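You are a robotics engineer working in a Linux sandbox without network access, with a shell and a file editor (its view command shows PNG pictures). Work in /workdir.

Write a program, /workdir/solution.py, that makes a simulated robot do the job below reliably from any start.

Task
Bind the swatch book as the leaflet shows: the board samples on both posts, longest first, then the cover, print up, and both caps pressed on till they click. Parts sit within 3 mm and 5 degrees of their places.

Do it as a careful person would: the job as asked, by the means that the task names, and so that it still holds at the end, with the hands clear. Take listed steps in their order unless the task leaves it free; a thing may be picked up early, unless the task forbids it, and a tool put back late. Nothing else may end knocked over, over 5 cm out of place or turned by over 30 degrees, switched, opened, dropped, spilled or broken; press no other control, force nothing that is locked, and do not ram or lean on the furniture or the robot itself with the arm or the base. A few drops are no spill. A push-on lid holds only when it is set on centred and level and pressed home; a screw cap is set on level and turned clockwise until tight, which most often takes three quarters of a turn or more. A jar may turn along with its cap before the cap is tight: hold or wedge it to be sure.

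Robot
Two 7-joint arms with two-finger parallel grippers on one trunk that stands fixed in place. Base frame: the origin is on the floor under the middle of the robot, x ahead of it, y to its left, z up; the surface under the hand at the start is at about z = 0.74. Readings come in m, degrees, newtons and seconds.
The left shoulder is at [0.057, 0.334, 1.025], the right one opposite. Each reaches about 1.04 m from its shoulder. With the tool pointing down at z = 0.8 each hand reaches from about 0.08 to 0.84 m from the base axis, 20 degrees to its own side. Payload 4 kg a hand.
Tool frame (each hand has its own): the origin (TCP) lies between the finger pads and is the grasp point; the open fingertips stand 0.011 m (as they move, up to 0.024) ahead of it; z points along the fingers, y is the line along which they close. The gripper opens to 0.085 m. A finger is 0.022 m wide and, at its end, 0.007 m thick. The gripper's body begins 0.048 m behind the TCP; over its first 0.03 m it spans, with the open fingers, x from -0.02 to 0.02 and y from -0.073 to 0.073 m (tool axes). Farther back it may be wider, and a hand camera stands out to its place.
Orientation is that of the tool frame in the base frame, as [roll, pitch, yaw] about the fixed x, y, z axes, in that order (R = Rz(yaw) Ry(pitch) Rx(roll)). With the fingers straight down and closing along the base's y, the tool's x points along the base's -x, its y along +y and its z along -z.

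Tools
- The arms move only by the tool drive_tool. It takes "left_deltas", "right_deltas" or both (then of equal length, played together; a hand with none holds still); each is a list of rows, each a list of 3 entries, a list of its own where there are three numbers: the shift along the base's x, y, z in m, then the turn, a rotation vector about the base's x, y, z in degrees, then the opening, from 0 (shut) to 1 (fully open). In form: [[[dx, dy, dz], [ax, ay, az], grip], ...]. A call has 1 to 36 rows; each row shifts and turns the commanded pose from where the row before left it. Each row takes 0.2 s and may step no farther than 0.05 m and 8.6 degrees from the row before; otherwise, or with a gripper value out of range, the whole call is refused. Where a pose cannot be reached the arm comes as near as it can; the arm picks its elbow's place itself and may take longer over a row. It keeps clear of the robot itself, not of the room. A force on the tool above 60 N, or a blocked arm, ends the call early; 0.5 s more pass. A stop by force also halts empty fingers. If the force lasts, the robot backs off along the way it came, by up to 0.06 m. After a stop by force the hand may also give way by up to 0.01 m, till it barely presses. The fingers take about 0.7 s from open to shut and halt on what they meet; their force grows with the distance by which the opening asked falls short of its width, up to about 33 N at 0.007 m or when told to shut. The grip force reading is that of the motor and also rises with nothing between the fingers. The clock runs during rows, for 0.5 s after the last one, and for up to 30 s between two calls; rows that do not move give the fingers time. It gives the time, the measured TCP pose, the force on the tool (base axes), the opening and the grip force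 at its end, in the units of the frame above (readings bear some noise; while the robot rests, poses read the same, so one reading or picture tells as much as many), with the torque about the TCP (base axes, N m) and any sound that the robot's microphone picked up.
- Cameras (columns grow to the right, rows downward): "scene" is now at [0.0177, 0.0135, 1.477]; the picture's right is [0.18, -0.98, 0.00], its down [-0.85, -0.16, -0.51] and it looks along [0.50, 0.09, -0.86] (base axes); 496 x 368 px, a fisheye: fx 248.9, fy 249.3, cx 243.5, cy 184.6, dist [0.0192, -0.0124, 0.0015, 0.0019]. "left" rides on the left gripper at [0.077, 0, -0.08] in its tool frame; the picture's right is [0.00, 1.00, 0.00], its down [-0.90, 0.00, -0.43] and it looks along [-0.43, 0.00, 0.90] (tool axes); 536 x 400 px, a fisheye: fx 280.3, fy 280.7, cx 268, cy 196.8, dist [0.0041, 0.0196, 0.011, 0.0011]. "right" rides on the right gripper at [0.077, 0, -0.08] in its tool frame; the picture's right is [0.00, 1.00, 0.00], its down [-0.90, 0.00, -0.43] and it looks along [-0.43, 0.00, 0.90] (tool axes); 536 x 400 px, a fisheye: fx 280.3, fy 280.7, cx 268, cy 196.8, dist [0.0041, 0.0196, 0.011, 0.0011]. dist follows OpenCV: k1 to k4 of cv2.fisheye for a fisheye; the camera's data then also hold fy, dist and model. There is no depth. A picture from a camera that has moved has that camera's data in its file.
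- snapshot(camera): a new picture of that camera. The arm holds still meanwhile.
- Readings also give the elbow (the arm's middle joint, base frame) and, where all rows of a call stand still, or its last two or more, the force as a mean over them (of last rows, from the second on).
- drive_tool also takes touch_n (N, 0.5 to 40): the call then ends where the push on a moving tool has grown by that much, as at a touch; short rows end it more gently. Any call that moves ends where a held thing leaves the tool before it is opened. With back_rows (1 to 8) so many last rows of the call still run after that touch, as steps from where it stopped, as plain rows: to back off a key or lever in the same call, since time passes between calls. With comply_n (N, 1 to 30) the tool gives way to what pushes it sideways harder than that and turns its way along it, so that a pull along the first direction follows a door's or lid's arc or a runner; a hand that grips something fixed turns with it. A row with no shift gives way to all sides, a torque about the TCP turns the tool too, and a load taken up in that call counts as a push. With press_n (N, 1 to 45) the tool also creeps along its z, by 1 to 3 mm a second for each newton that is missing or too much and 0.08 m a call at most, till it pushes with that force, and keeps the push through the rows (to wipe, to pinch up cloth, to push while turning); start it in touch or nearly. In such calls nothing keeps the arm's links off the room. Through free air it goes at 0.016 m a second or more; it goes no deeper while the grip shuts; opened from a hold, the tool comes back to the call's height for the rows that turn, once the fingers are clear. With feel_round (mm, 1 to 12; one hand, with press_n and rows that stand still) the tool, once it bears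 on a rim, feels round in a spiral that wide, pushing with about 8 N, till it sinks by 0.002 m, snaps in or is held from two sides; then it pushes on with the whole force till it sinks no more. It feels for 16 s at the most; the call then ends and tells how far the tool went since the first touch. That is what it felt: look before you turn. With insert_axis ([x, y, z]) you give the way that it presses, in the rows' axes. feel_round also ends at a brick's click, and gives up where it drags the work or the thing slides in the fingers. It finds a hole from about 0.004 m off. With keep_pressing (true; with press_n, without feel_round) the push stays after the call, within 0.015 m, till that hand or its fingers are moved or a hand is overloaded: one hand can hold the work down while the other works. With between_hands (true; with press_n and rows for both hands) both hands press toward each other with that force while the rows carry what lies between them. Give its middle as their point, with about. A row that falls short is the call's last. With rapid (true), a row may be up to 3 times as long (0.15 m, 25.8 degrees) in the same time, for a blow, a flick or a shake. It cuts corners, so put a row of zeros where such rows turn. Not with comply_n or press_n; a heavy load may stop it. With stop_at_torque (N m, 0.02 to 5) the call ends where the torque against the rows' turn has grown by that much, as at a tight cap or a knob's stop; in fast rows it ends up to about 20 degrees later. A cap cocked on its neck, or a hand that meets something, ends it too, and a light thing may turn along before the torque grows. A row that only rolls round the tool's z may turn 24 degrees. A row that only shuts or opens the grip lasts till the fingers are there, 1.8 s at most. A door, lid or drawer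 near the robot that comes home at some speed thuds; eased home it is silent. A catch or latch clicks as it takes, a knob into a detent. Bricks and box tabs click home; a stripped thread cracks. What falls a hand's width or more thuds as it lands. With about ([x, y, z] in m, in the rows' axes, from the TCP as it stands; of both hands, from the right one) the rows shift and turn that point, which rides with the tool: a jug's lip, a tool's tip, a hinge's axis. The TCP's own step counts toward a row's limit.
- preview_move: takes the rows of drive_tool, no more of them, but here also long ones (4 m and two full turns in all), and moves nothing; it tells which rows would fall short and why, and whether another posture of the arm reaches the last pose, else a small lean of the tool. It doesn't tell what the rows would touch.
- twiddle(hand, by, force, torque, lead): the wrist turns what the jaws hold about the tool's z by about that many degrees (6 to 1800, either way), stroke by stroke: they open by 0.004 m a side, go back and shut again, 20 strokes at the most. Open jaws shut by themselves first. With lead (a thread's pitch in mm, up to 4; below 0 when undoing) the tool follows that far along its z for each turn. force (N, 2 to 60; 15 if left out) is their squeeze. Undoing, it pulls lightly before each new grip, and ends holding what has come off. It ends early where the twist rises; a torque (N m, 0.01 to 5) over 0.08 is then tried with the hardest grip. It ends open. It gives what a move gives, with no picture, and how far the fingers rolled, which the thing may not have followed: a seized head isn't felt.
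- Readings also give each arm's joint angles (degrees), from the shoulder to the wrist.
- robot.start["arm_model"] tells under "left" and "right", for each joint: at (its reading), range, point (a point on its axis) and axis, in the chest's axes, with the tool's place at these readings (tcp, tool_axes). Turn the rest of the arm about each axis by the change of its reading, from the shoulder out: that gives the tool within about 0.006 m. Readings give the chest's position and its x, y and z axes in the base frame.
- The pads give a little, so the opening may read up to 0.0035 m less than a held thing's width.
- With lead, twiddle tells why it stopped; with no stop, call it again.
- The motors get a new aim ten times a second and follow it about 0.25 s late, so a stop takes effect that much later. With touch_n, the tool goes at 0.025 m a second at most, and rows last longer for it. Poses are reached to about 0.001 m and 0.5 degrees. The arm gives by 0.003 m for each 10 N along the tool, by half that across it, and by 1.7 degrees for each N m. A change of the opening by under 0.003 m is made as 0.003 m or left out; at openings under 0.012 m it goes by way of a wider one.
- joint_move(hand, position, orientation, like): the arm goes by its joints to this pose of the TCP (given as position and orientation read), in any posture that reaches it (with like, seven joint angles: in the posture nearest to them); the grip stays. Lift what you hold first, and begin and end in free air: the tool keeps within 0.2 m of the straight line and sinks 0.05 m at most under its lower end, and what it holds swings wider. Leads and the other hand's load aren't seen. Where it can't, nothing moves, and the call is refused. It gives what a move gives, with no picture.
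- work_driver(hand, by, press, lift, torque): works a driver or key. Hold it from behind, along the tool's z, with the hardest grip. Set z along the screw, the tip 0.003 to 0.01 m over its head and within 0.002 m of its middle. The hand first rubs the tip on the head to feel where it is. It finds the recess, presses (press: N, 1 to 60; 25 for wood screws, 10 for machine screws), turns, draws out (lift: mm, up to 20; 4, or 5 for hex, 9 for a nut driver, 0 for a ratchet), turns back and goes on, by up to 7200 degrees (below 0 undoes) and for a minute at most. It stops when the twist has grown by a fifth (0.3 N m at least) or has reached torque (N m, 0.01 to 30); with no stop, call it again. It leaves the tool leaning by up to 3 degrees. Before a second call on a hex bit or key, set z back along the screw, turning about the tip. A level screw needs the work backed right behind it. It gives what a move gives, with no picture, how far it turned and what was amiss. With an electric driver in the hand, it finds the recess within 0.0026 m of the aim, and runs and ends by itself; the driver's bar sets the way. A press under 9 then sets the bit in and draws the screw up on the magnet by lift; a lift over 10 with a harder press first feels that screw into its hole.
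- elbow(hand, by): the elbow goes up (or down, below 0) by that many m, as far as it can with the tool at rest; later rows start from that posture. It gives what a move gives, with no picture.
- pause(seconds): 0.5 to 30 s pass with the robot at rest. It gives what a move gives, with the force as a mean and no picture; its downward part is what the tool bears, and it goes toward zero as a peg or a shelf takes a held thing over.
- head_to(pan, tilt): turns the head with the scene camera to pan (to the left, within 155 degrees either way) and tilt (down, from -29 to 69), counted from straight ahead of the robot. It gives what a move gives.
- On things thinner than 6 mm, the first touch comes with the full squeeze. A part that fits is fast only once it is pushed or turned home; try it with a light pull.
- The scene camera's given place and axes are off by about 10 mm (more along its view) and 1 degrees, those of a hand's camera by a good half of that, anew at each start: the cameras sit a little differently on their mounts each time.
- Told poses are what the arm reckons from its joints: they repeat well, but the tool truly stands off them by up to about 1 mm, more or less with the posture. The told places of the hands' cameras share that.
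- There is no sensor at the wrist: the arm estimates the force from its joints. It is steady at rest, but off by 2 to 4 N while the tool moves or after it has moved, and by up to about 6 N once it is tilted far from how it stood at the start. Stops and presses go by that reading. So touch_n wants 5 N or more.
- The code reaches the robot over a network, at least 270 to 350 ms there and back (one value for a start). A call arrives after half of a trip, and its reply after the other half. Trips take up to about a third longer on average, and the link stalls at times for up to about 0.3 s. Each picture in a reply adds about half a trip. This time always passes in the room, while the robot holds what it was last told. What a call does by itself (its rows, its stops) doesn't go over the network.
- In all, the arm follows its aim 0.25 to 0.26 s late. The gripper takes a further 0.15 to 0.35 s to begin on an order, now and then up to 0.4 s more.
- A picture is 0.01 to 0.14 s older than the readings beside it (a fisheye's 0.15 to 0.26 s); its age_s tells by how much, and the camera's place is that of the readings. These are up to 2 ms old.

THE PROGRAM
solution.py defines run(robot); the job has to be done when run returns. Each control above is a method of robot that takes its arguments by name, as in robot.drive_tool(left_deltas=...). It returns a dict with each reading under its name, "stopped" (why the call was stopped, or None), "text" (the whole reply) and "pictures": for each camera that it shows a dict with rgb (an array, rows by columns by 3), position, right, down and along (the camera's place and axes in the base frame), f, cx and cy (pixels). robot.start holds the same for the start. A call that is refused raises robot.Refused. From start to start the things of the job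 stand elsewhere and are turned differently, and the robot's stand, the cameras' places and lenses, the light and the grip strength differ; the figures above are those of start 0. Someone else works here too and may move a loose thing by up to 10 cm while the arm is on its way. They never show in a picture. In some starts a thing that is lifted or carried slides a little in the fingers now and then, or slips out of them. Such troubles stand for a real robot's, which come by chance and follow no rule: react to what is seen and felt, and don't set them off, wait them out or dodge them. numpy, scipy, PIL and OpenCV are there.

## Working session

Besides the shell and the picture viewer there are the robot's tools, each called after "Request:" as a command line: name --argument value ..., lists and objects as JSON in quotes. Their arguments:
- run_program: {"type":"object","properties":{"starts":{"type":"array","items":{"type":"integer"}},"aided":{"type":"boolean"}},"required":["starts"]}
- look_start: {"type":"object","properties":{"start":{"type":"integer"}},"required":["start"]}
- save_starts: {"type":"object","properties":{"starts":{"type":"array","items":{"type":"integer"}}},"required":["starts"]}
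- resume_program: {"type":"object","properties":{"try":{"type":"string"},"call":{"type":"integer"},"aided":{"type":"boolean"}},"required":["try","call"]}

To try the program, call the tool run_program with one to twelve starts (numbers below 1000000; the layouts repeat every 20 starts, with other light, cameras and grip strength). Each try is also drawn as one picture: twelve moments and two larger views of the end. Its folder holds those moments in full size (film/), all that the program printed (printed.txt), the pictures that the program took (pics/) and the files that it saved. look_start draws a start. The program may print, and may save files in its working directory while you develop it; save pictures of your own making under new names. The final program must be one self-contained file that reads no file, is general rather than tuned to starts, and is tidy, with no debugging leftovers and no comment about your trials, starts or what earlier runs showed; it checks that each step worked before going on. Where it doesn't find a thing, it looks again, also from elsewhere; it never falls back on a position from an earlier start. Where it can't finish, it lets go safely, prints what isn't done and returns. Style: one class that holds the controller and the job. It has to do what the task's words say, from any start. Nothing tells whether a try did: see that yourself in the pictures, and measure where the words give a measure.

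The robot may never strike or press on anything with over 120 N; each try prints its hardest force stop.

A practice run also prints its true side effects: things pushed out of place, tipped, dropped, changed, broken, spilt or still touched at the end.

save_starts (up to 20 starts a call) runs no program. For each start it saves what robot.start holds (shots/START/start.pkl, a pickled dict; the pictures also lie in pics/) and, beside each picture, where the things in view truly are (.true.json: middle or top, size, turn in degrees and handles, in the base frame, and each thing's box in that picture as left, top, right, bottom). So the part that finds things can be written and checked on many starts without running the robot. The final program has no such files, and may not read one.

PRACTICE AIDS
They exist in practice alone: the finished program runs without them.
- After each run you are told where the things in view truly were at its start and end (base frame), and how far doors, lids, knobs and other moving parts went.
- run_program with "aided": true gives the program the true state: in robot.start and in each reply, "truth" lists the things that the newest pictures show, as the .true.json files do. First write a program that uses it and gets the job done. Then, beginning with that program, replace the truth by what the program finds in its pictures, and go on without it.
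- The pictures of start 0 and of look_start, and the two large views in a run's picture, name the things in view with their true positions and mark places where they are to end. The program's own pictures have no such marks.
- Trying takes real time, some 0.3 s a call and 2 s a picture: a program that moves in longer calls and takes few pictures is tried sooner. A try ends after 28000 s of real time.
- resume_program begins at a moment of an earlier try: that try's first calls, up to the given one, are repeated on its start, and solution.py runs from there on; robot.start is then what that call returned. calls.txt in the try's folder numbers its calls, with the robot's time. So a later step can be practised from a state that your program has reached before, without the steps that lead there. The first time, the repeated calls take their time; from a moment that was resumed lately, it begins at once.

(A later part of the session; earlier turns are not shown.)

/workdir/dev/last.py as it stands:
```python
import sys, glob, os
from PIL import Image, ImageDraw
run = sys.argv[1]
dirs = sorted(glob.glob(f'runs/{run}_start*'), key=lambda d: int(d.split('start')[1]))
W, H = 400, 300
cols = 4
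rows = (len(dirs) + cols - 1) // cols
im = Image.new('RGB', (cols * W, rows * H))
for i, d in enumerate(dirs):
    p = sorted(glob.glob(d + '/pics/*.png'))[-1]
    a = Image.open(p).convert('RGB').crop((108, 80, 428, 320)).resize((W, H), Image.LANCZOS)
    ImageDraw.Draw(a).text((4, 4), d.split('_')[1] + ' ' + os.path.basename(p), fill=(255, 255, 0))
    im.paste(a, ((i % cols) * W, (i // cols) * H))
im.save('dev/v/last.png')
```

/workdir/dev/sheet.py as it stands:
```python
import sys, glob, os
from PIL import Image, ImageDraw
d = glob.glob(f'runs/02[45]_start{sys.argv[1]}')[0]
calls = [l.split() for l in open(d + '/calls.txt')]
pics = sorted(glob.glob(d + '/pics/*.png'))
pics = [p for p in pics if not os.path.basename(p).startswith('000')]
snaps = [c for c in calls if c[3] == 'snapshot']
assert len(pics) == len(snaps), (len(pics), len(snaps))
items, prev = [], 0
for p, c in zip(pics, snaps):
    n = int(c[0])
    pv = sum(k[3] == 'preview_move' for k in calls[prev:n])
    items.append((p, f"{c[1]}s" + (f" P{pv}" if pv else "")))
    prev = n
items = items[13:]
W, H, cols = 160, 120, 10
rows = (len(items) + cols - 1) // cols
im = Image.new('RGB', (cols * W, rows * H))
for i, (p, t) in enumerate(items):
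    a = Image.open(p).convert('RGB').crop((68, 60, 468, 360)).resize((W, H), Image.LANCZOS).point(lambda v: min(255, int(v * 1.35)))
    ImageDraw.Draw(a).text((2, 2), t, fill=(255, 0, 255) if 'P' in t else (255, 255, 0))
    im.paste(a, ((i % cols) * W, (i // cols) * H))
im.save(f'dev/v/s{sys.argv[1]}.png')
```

Request:
run_program --starts '[67,68,69,70,71,72,73,74,75,76,77,78]'

```text
start 67: the program ran to its end; ended at 480 s after 259 calls; force stops 0; side effects: none; picture: runs/028_start67/film.png
truly, at the start (base frame, m): honeycomb board sample middle [0.297, 0.2, 0.761], turned -88.0 degrees; double wall board sample middle [0.497, 0.2, 0.759], turned -92.0 degrees; foam board sample middle [0.297, -0.3, 0.758], turned -89.0 degrees; red flute board sample middle [0.497, -0.3, 0.758], turned -91.0 degrees; grey chip board sample middle [0.397, 0.2, 0.758], turned -87.0 degrees; gold foil board sample middle [0.397, -0.3, 0.758], turned -93.0 degrees; swatch book cover middle [0.287, -0.02, 0.758], turned -90.0 degrees; post cap middle [0.391, -0.041, 0.755], turned -127.0 degrees; post cap middle [0.372, -0.142, 0.755], turned 67.0 degrees; swatch book leaflet middle [0.713, -0.022, 0.873], turned -92.0 degrees; swatch book back middle [0.447, -0.05, 0.777], turned -90.0 degrees; swatch work board middle [0.397, -0.05, 0.748], turned -90.0 degrees
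truly, at the end (base frame, m): honeycomb board sample middle [0.448, -0.05, 0.761], turned -90.0 degrees; double wall board sample middle [0.448, -0.038, 0.769], turned -90.0 degrees; foam board sample middle [0.448, -0.025, 0.775], turned -90.0 degrees; red flute board sample middle [0.448, -0.014, 0.78], turned -90.0 degrees; grey chip board sample middle [0.448, -0.001, 0.783], turned -91.0 degrees; gold foil board sample middle [0.448, 0.011, 0.787], turned -90.0 degrees; swatch book cover middle [0.449, 0.025, 0.792], turned -90.0 degrees; post cap middle [0.448, -0.004, 0.804], turned -51.0 degrees; post cap middle [0.448, 0.052, 0.804], turned 67.0 degrees; yellow t-shirt middle [0.451, 0.659, 0.77], its own corners (two of the hem, then the upper outer ends) [[0.421, 0.647, 0.751], [0.446, 0.642, 0.741], [0.511, 0.574, 0.741], [0.427, 0.76, 0.742]], the middle of its top edge [0.497, 0.677, 0.742], 22% lying open
The swatch book is bound.

start 68: the program ran to its end; ended at 451 s after 267 calls; force stops 0; side effects: none; picture: runs/028_start68/film.png
truly, at the start (base frame, m): honeycomb board sample middle [0.347, 0.2, 0.761], turned -88.0 degrees; double wall board sample middle [0.547, 0.2, 0.759], turned -92.0 degrees; foam board sample middle [0.347, -0.3, 0.758], turned -89.0 degrees; red flute board sample middle [0.547, -0.3, 0.758], turned -91.0 degrees; grey chip board sample middle [0.447, 0.2, 0.758], turned -87.0 degrees; gold foil board sample middle [0.447, -0.3, 0.758], turned -93.0 degrees; swatch book cover middle [0.337, -0.02, 0.758], turned -90.0 degrees; post cap middle [0.391, -0.065, 0.755], turned 69.0 degrees; post cap middle [0.289, 0.104, 0.755], turned -92.0 degrees; swatch book back middle [0.497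, -0.05, 0.777], turned -90.0 degrees; swatch work board middle [0.447, -0.05, 0.748], turned -90.0 degrees; swatch book leaflet middle [0.768, -0.022, 0.873], turned -98.0 degrees
truly, at the end (base frame, m): honeycomb board sample middle [0.499, -0.051, 0.761], turned -90.0 degrees; double wall board sample middle [0.498, -0.039, 0.769], turned -90.0 degrees; foam board sample middle [0.499, -0.028, 0.775], turned -90.0 degrees; red flute board sample middle [0.499, -0.015, 0.78], turned -90.0 degrees; grey chip board sample middle [0.499, -0.004, 0.783], turned -90.0 degrees; gold foil board sample middle [0.498, 0.009, 0.787], turned -91.0 degrees; swatch book cover middle [0.498, 0.022, 0.792], turned -91.0 degrees; post cap middle [0.498, -0.005, 0.804], turned 69.0 degrees; post cap middle [0.499, 0.051, 0.804], turned -92.0 degrees; yellow t-shirt middle [0.501, 0.659, 0.77], its own corners (two of the hem, then the upper outer ends) [[0.471, 0.647, 0.751], [0.496, 0.642, 0.741], [0.561, 0.574, 0.741], [0.477, 0.76, 0.742]], the middle of its top edge [0.547, 0.677, 0.742], 22% lying open
The swatch book is bound.

start 69: the program ran to its end; ended at 468 s after 267 calls; force stops 0; side effects: none; picture: runs/028_start69/film.png
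truly, at the start (base frame, m): honeycomb board sample middle [0.397, 0.25, 0.761], turned -88.0 degrees; double wall board sample middle [0.597, 0.25, 0.759], turned -92.0 degrees; foam board sample middle [0.397, -0.25, 0.758], turned -89.0 degrees; red flute board sample middle [0.597, -0.25, 0.758], turned -91.0 degrees; grey chip board sample middle [0.497, 0.25, 0.758], turned -87.0 degrees; gold foil board sample middle [0.497, -0.25, 0.758], turned -93.0 degrees; swatch book cover middle [0.387, 0.03, 0.758], turned -90.0 degrees; post cap middle [0.606, 0.063, 0.755], turned 145.0 degrees; post cap middle [0.634, -0.044, 0.755], turned -132.0 degrees; swatch book back middle [0.547, 0.0, 0.777], turned -90.0 degrees; swatch work board middle [0.497, 0.0, 0.748], turned -90.0 degrees
truly, at the end (base frame, m): honeycomb board sample middle [0.548, 0.0, 0.761], turned -90.0 degrees; double wall board sample middle [0.548, 0.011, 0.769], turned -90.0 degrees; foam board sample middle [0.549, 0.025, 0.775], turned -90.0 degrees; red flute board sample middle [0.548, 0.037, 0.78], turned -90.0 degrees; grey chip board sample middle [0.548, 0.048, 0.783], turned -91.0 degrees; gold foil board sample middle [0.548, 0.06, 0.787], turned -90.0 degrees; swatch book cover middle [0.548, 0.075, 0.792], turned -91.0 degrees; post cap middle [0.549, 0.046, 0.804], turned 70.0 degrees; yellow t-shirt middle [0.552, 0.709, 0.77], its own corners (two of the hem, then the upper outer ends) [[0.521, 0.696, 0.751], [0.546, 0.692, 0.741], [0.611, 0.624, 0.741], [0.528, 0.809, 0.742]], the middle of its top edge [0.597, 0.726, 0.742], 22% lying open
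The swatch book is bound.

start 70: the program ran to its end; ended at 441 s after 263 calls; force stops 0; side effects: none; picture: runs/028_start70/film.png
truly, at the start (base frame, m): honeycomb board sample middle [0.397, 0.25, 0.761], turned -88.0 degrees; double wall board sample middle [0.597, 0.25, 0.759], turned -92.0 degrees; foam board sample middle [0.397, -0.25, 0.758], turned -89.0 degrees; red flute board sample middle [0.597, -0.25, 0.758], turned -91.0 degrees; grey chip board sample middle [0.497, 0.25, 0.758], turned -87.0 degrees; gold foil board sample middle [0.497, -0.25, 0.758], turned -93.0 degrees; swatch book cover middle [0.387, 0.03, 0.758], turned -90.0 degrees; post cap middle [0.454, 0.005, 0.755], turned -2.0 degrees; post cap middle [0.327, 0.012, 0.751], turned 55.0 degrees; swatch work board middle [0.497, 0.0, 0.748], turned -90.0 degrees; swatch book back middle [0.547, 0.0, 0.777], turned -90.0 degrees; swatch book leaflet middle [0.791, -0.091, 0.873], turned -86.0 degrees
truly, at the end (base frame, m): honeycomb board sample middle [0.549, -0.001, 0.761], turned -90.0 degrees; double wall board sample middle [0.549, 0.012, 0.769], turned -90.0 degrees; foam board sample middle [0.547, 0.024, 0.775], turned -91.0 degrees; red flute board sample middle [0.548, 0.036, 0.78], turned -90.0 degrees; grey chip board sample middle [0.548, 0.048, 0.783], turned -90.0 degrees; gold foil board sample middle [0.548, 0.059, 0.787], turned -90.0 degrees; swatch book cover middle [0.549, 0.073, 0.792], turned -89.0 degrees; post cap middle [0.549, 0.046, 0.804], turned -2.0 degrees; post cap middle [0.549, 0.102, 0.804], turned 135.0 degrees; yellow t-shirt middle [0.551, 0.709, 0.77], its own corners (two of the hem, then the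 upper outer ends) [[0.521, 0.697, 0.751], [0.546, 0.692, 0.741], [0.611, 0.624, 0.741], [0.527, 0.81, 0.742]], the middle of its top edge [0.597, 0.727, 0.742], 22% lying open
The swatch book is bound.

start 71: the program ran to its end; ended at 531 s after 304 calls; force stops 0; side effects: none; picture: runs/028_start71/film.png
truly, at the start (base frame, m): honeycomb board sample middle [0.297, 0.35, 0.761], turned -88.0 degrees; double wall board sample middle [0.497, 0.35, 0.759], turned -92.0 degrees; foam board sample middle [0.297, -0.15, 0.758], turned -89.0 degrees; red flute board sample middle [0.497, -0.15, 0.758], turned -91.0 degrees; grey chip board sample middle [0.397, 0.35, 0.758], turned -87.0 degrees; gold foil board sample middle [0.397, -0.15, 0.758], turned -93.0 degrees; swatch book cover middle [0.287, 0.13, 0.758], turned -90.0 degrees; post cap middle [0.334, 0.021, 0.755], turned 89.0 degrees; post cap middle [0.571, -0.096, 0.749], turned 89.0 degrees; swatch book back middle [0.447, 0.1, 0.777], turned -90.0 degrees; swatch work board middle [0.397, 0.1, 0.748], turned -90.0 degrees; swatch book leaflet middle [0.734, 0.05, 0.873], turned -101.0 degrees
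truly, at the end (base frame, m): honeycomb board sample middle [0.448, 0.099, 0.761], turned -90.0 degrees; double wall board sample middle [0.447, 0.111, 0.769], turned -90.0 degrees; foam board sample middle [0.447, 0.124, 0.775], turned -90.0 degrees; red flute board sample middle [0.447, 0.136, 0.78], turned -90.0 degrees; grey chip board sample middle [0.447, 0.147, 0.783], turned -90.0 degrees; gold foil board sample middle [0.447, 0.16, 0.787], turned -90.0 degrees; swatch book cover middle [0.447, 0.173, 0.792], turned -90.0 degrees; swatch book back middle [0.448, 0.1, 0.777], turned -90.0 degrees; swatch work board middle [0.397, 0.1, 0.748], turned -90.0 degrees
The swatch book is bound.

start 72: the program ran to its end; ended at 527 s after 279 calls; force stops 0; side effects: none; picture: runs/028_start72/film.png
truly, at the start (base frame, m): honeycomb board sample middle [0.347, 0.35, 0.761], turned -88.0 degrees; double wall board sample middle [0.547, 0.35, 0.759], turned -92.0 degrees; foam board sample middle [0.347, -0.15, 0.758], turned -89.0 degrees; red flute board sample middle [0.547, -0.15, 0.758], turned -91.0 degrees; grey chip board sample middle [0.447, 0.35, 0.758], turned -87.0 degrees; gold foil board sample middle [0.447, -0.15, 0.758], turned -93.0 degrees; swatch book cover middle [0.337, 0.13, 0.758], turned -90.0 degrees; post cap middle [0.415, 0.153, 0.755], turned -86.0 degrees; post cap middle [0.278, -0.074, 0.747], turned 40.0 degrees; swatch book back middle [0.497, 0.1, 0.777], turned -90.0 degrees; swatch work board middle [0.447, 0.1, 0.748], turned -90.0 degrees; swatch book leaflet middle [0.751, 0.148, 0.873], turned -97.0 degrees
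truly, at the end (base frame, m): honeycomb board sample middle [0.497, 0.099, 0.761], turned -90.0 degrees; double wall board sample middle [0.498, 0.111, 0.769], turned -90.0 degrees; foam board sample middle [0.498, 0.123, 0.775], turned -90.0 degrees; red flute board sample middle [0.498, 0.135, 0.78], turned -90.0 degrees; grey chip board sample middle [0.497, 0.147, 0.783], turned -91.0 degrees; gold foil board sample middle [0.499, 0.159, 0.787], turned -90.0 degrees; swatch book cover middle [0.498, 0.173, 0.792], turned -89.0 degrees; swatch work board middle [0.447, 0.1, 0.748], turned -90.0 degrees; swatch book back middle [0.498, 0.1, 0.777], turned -90.0 degrees
The swatch book is bound.

start 73: the program ran to its end; ended at 464 s after 265 calls; force stops 0; side effects: none; picture: runs/028_start73/film.png
truly, at the start (base frame, m): honeycomb board sample middle [0.347, 0.2, 0.761], turned -88.0 degrees; double wall board sample middle [0.547, 0.2, 0.759], turned -92.0 degrees; foam board sample middle [0.347, -0.3, 0.758], turned -89.0 degrees; red flute board sample middle [0.547, -0.3, 0.758], turned -91.0 degrees; grey chip board sample middle [0.447, 0.2, 0.758], turned -87.0 degrees; gold foil board sample middle [0.447, -0.3, 0.758], turned -93.0 degrees; swatch book cover middle [0.337, -0.02, 0.758], turned -90.0 degrees; post cap middle [0.446, 0.01, 0.755], turned -175.0 degrees; post cap middle [0.444, -0.147, 0.755], turned 105.0 degrees; swatch book back middle [0.497, -0.05, 0.777], turned -90.0 degrees; swatch book leaflet middle [0.765, -0.17, 0.873], turned -85.0 degrees; swatch work board middle [0.447, -0.05, 0.748], turned -90.0 degrees
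truly, at the end (base frame, m): honeycomb board sample middle [0.5, -0.05, 0.761], turned -90.0 degrees; double wall board sample middle [0.5, -0.038, 0.769], turned -90.0 degrees; foam board sample middle [0.501, -0.025, 0.775], turned -90.0 degrees; red flute board sample middle [0.5, -0.014, 0.78], turned -90.0 degrees; grey chip board sample middle [0.5, -0.001, 0.783], turned -91.0 degrees; gold foil board sample middle [0.501, 0.01, 0.787], turned -90.0 degrees; swatch book cover middle [0.5, 0.023, 0.792], turned -91.0 degrees; post cap middle [0.5, -0.004, 0.804], turned -84.0 degrees; post cap middle [0.501, 0.052, 0.804], turned 180.0 degrees; yellow t-shirt middle [0.502, 0.659, 0.77], its own corners (two of the hem, then the upper outer ends) [[0.471, 0.646, 0.751], [0.496, 0.642, 0.741], [0.561, 0.574, 0.741], [0.478, 0.759, 0.742]], the middle of its top edge [0.547, 0.676, 0.742], 22% lying open
The swatch book is bound.

start 74: the program ran to its end; ended at 463 s after 261 calls; force stops 0; side effects: none; picture: runs/028_start74/film.png
truly, at the start (base frame, m): honeycomb board sample middle [0.297, 0.15, 0.761], turned -88.0 degrees; double wall board sample middle [0.497, 0.15, 0.759], turned -92.0 degrees; foam board sample middle [0.297, -0.35, 0.758], turned -89.0 degrees; red flute board sample middle [0.497, -0.35, 0.758], turned -91.0 degrees; grey chip board sample middle [0.397, 0.15, 0.758], turned -87.0 degrees; gold foil board sample middle [0.397, -0.35, 0.758], turned -93.0 degrees; swatch book cover middle [0.287, -0.07, 0.758], turned -90.0 degrees; post cap middle [0.344, -0.08, 0.755], turned 17.0 degrees; post cap middle [0.4, -0.269, 0.755], turned -97.0 degrees; swatch book leaflet middle [0.694,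 0.01, 0.873], turned -87.0 degrees; swatch book back middle [0.447, -0.1, 0.777], turned -90.0 degrees; swatch work board middle [0.397, -0.1, 0.748], turned -90.0 degrees
truly, at the end (base frame, m): honeycomb board sample middle [0.448, -0.1, 0.761], turned -90.0 degrees; double wall board sample middle [0.447, -0.088, 0.769], turned -90.0 degrees; foam board sample middle [0.448, -0.076, 0.775], turned -90.0 degrees; red flute board sample middle [0.448, -0.063, 0.78], turned -90.0 degrees; grey chip board sample middle [0.448, -0.052, 0.783], turned -90.0 degrees; gold foil board sample middle [0.448, -0.039, 0.787], turned -90.0 degrees; swatch book cover middle [0.448, -0.026, 0.792], turned -90.0 degrees; post cap middle [0.448, -0.054, 0.804], turned 17.0 degrees; post cap middle [0.448, 0.002, 0.804], turned -98.0 degrees; yellow t-shirt middle [0.451, 0.609, 0.77], its own corners (two of the hem, then the upper outer ends) [[0.421, 0.597, 0.751], [0.446, 0.592, 0.741], [0.511, 0.524, 0.741], [0.427, 0.71, 0.742]], the middle of its top edge [0.497, 0.627, 0.742], 22% lying open; swatch book back middle [0.448, -0.1, 0.777], turned -90.0 degrees; swatch work board middle [0.397, -0.1, 0.748], turned -90.0 degrees
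The swatch book is bound.

start 75: the program ran to its end; ended at 460 s after 271 calls; force stops 0; side effects: none; picture: runs/028_start75/film.png
truly, at the start (base frame, m): honeycomb board sample middle [0.397, 0.25, 0.761], turned -88.0 degrees; double wall board sample middle [0.597, 0.25, 0.759], turned -92.0 degrees; foam board sample middle [0.397, -0.25, 0.758], turned -89.0 degrees; red flute board sample middle [0.597, -0.25, 0.758], turned -91.0 degrees; grey chip board sample middle [0.497, 0.25, 0.758], turned -87.0 degrees; gold foil board sample middle [0.497, -0.25, 0.758], turned -93.0 degrees; swatch book cover middle [0.387, 0.03, 0.758], turned -90.0 degrees; post cap middle [0.469, -0.015, 0.755], turned 70.0 degrees; post cap middle [0.391, -0.129, 0.755], turned -146.0 degrees; swatch book back middle [0.547, 0.0, 0.777], turned -90.0 degrees; swatch work board middle [0.497, 0.0, 0.748], turned -90.0 degrees; swatch book leaflet middle [0.823, -0.087, 0.873], turned -100.0 degrees
truly, at the end (base frame, m): honeycomb board sample middle [0.548, -0.001, 0.761], turned -91.0 degrees; double wall board sample middle [0.549, 0.011, 0.769], turned -90.0 degrees; foam board sample middle [0.548, 0.024, 0.775], turned -90.0 degrees; red flute board sample middle [0.549, 0.036, 0.78], turned -90.0 degrees; grey chip board sample middle [0.549, 0.047, 0.783], turned -90.0 degrees; gold foil board sample middle [0.549, 0.06, 0.787], turned -91.0 degrees; swatch book cover middle [0.549, 0.073, 0.792], turned -90.0 degrees; post cap middle [0.549, 0.045, 0.804], turned 70.0 degrees; post cap middle [0.549, 0.101, 0.804], turned -146.0 degrees; yellow t-shirt middle [0.552, 0.709, 0.77], its own corners (two of the hem, then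 the upper outer ends) [[0.521, 0.696, 0.751], [0.546, 0.692, 0.741], [0.611, 0.624, 0.741], [0.528, 0.809, 0.742]], the middle of its top edge [0.597, 0.726, 0.742], 22% lying open
The swatch book is bound.

start 76: the program ran to its end; ended at 552 s after 321 calls; force stops 0; side effects: none; picture: runs/028_start76/film.png
truly, at the start (base frame, m): honeycomb board sample middle [0.297, 0.3, 0.761], turned -88.0 degrees; double wall board sample middle [0.497, 0.3, 0.759], turned -92.0 degrees; foam board sample middle [0.297, -0.2, 0.758], turned -89.0 degrees; red flute board sample middle [0.497, -0.2, 0.758], turned -91.0 degrees; grey chip board sample middle [0.397, 0.3, 0.758], turned -87.0 degrees; gold foil board sample middle [0.397, -0.2, 0.758], turned -93.0 degrees; swatch book cover middle [0.287, 0.08, 0.758], turned -90.0 degrees; post cap middle [0.386, 0.096, 0.755], turned -36.0 degrees; post cap middle [0.228, 0.079, 0.751], turned 179.0 degrees; swatch book back middle [0.447, 0.05, 0.777], turned -90.0 degrees; swatch work board middle [0.397, 0.05, 0.748], turned -90.0 degrees; yellow t-shirt middle [0.452, 0.759, 0.77], its own corners (two of the hem, then the upper outer ends) [[0.421, 0.746, 0.751], [0.446, 0.742, 0.741], [0.511, 0.674, 0.741], [0.428, 0.859, 0.742]], the middle of its top edge [0.497, 0.776, 0.742], 22% lying open; swatch book leaflet middle [0.736, 0.046, 0.873], turned -83.0 degrees
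truly, at the end (base frame, m): honeycomb board sample middle [0.447, 0.047, 0.761], turned -90.0 degrees; double wall board sample middle [0.448, 0.059, 0.769], turned -90.0 degrees; foam board sample middle [0.448, 0.071, 0.775], turned -90.0 degrees; red flute board sample middle [0.447, 0.083, 0.78], turned -90.0 degrees; grey chip board sample middle [0.447, 0.094, 0.783], turned -91.0 degrees; gold foil board sample middle [0.447, 0.107, 0.787], turned -90.0 degrees; swatch book cover middle [0.448, 0.12, 0.792], turned -91.0 degrees; post cap middle [0.448, 0.093, 0.804], turned 20.0 degrees; post cap middle [0.448, 0.149, 0.804], turned -84.0 degrees; yellow t-shirt middle [0.452, 0.759, 0.77], its own corners (two of the hem, then the upper outer ends) [[0.421, 0.746, 0.751], [0.446, 0.742, 0.741], [0.511, 0.674, 0.741], [0.428, 0.859, 0.742]], the middle of its top edge [0.497, 0.776, 0.742], 22% lying open
The swatch book is bound.

start 77: the program ran to its end; ended at 520 s after 306 calls; force stops 0; side effects: none; picture: runs/028_start77/film.png
truly, at the start (base frame, m): honeycomb board sample middle [0.397, 0.25, 0.761], turned -88.0 degrees; double wall board sample middle [0.597, 0.25, 0.759], turned -92.0 degrees; foam board sample middle [0.397, -0.25, 0.758], turned -89.0 degrees; red flute board sample middle [0.597, -0.25, 0.758], turned -91.0 degrees; grey chip board sample middle [0.497, 0.25, 0.758], turned -87.0 degrees; gold foil board sample middle [0.497, -0.25, 0.758], turned -93.0 degrees; swatch book cover middle [0.387, 0.03, 0.758], turned -90.0 degrees; post cap middle [0.444, 0.056, 0.755], turned 6.0 degrees; post cap middle [0.325, -0.293, 0.747], turned 19.0 degrees; swatch book back middle [0.547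, 0.0, 0.777], turned -90.0 degrees; swatch work board middle [0.497, 0.0, 0.748], turned -90.0 degrees; swatch book leaflet middle [0.8, 0.007, 0.873], turned -85.0 degrees
truly, at the end (base frame, m): honeycomb board sample middle [0.55, 0.0, 0.761], turned -90.0 degrees; double wall board sample middle [0.549, 0.012, 0.769], turned -90.0 degrees; foam board sample middle [0.549, 0.024, 0.775], turned -90.0 degrees; red flute board sample middle [0.549, 0.036, 0.78], turned -91.0 degrees; grey chip board sample middle [0.55, 0.048, 0.783], turned -90.0 degrees; gold foil board sample middle [0.549, 0.06, 0.787], turned -90.0 degrees; swatch book cover middle [0.549, 0.075, 0.792], turned -90.0 degrees; post cap middle [0.549, 0.046, 0.804], turned 5.0 degrees; post cap middle [0.549, 0.102, 0.804], turned 108.0 degrees; yellow t-shirt middle [0.551, 0.709, 0.77], its own corners (two of the hem, then the upper outer ends) [[0.521, 0.697, 0.751], [0.546, 0.692, 0.741], [0.611, 0.624, 0.741], [0.527, 0.81, 0.742]], the middle of its top edge [0.597, 0.727, 0.742], 22% lying open
The swatch book is bound.

start 78: the program ran to its end; ended at 444 s after 266 calls; force stops 0; side effects: none; picture: runs/028_start78/film.png
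truly, at the start (base frame, m): honeycomb board sample middle [0.347, 0.25, 0.761], turned -88.0 degrees; double wall board sample middle [0.547, 0.25, 0.759], turned -92.0 degrees; foam board sample middle [0.347, -0.25, 0.758], turned -89.0 degrees; red flute board sample middle [0.547, -0.25, 0.758], turned -91.0 degrees; grey chip board sample middle [0.447, 0.25, 0.758], turned -87.0 degrees; gold foil board sample middle [0.447, -0.25, 0.758], turned -93.0 degrees; swatch book cover middle [0.337, 0.03, 0.758], turned -90.0 degrees; post cap middle [0.39, 0.023, 0.755], turned 135.0 degrees; post cap middle [0.587, -0.091, 0.755], turned -162.0 degrees; swatch book back middle [0.497, 0.0, 0.777], turned -90.0 degrees; swatch work board middle [0.447, 0.0, 0.748], turned -90.0 degrees; swatch book leaflet middle [0.778, -0.074, 0.873], turned -88.0 degrees
truly, at the end (base frame, m): honeycomb board sample middle [0.499, -0.002, 0.761], turned -90.0 degrees; double wall board sample middle [0.499, 0.011, 0.769], turned -90.0 degrees; foam board sample middle [0.499, 0.023, 0.775], turned -90.0 degrees; red flute board sample middle [0.498, 0.035, 0.78], turned -91.0 degrees; grey chip board sample middle [0.499, 0.047, 0.783], turned -90.0 degrees; gold foil board sample middle [0.498, 0.058, 0.787], turned -91.0 degrees; swatch book cover middle [0.499, 0.072, 0.792], turned -90.0 degrees; post cap middle [0.499, 0.045, 0.804], turned 134.0 degrees; post cap middle [0.499, 0.101, 0.804], turned -162.0 degrees; yellow t-shirt middle [0.501, 0.709, 0.77], its own corners (two of the hem, then the upper outer ends) [[0.471, 0.697, 0.751], [0.496, 0.692, 0.741], [0.561, 0.624, 0.741], [0.477, 0.81, 0.742]], the middle of its top edge [0.547, 0.727, 0.742],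 22% lying open
The swatch book is bound.
```

```bash
cd /workdir && python3 dev/last.py 028; sed -i 's/runs\/02\[45\]_start/runs\/02[89]_start/' dev/sheet.py; for d in runs/028_start*; do echo $d $(awk '{print $4}' $d/calls.txt | grep "preview\|snap" | sort | uniq -c | tr '\n' ' '); python3 dev/sheet.py ${d##*start}; done
```

```text
runs/028_start67 9 preview_move 69 snapshot
runs/028_start68 9 preview_move 71 snapshot
runs/028_start69 9 preview_move 69 snapshot
runs/028_start70 9 preview_move 69 snapshot
runs/028_start71 13 preview_move 77 snapshot
runs/028_start72 9 preview_move 72 snapshot
runs/028_start73 9 preview_move 69 snapshot
runs/028_start74 9 preview_move 69 snapshot
runs/028_start75 9 preview_move 71 snapshot
runs/028_start76 12 preview_move 81 snapshot
runs/028_start77 11 preview_move 77 snapshot
runs/028_start78 9 preview_move 69 snapshot
```

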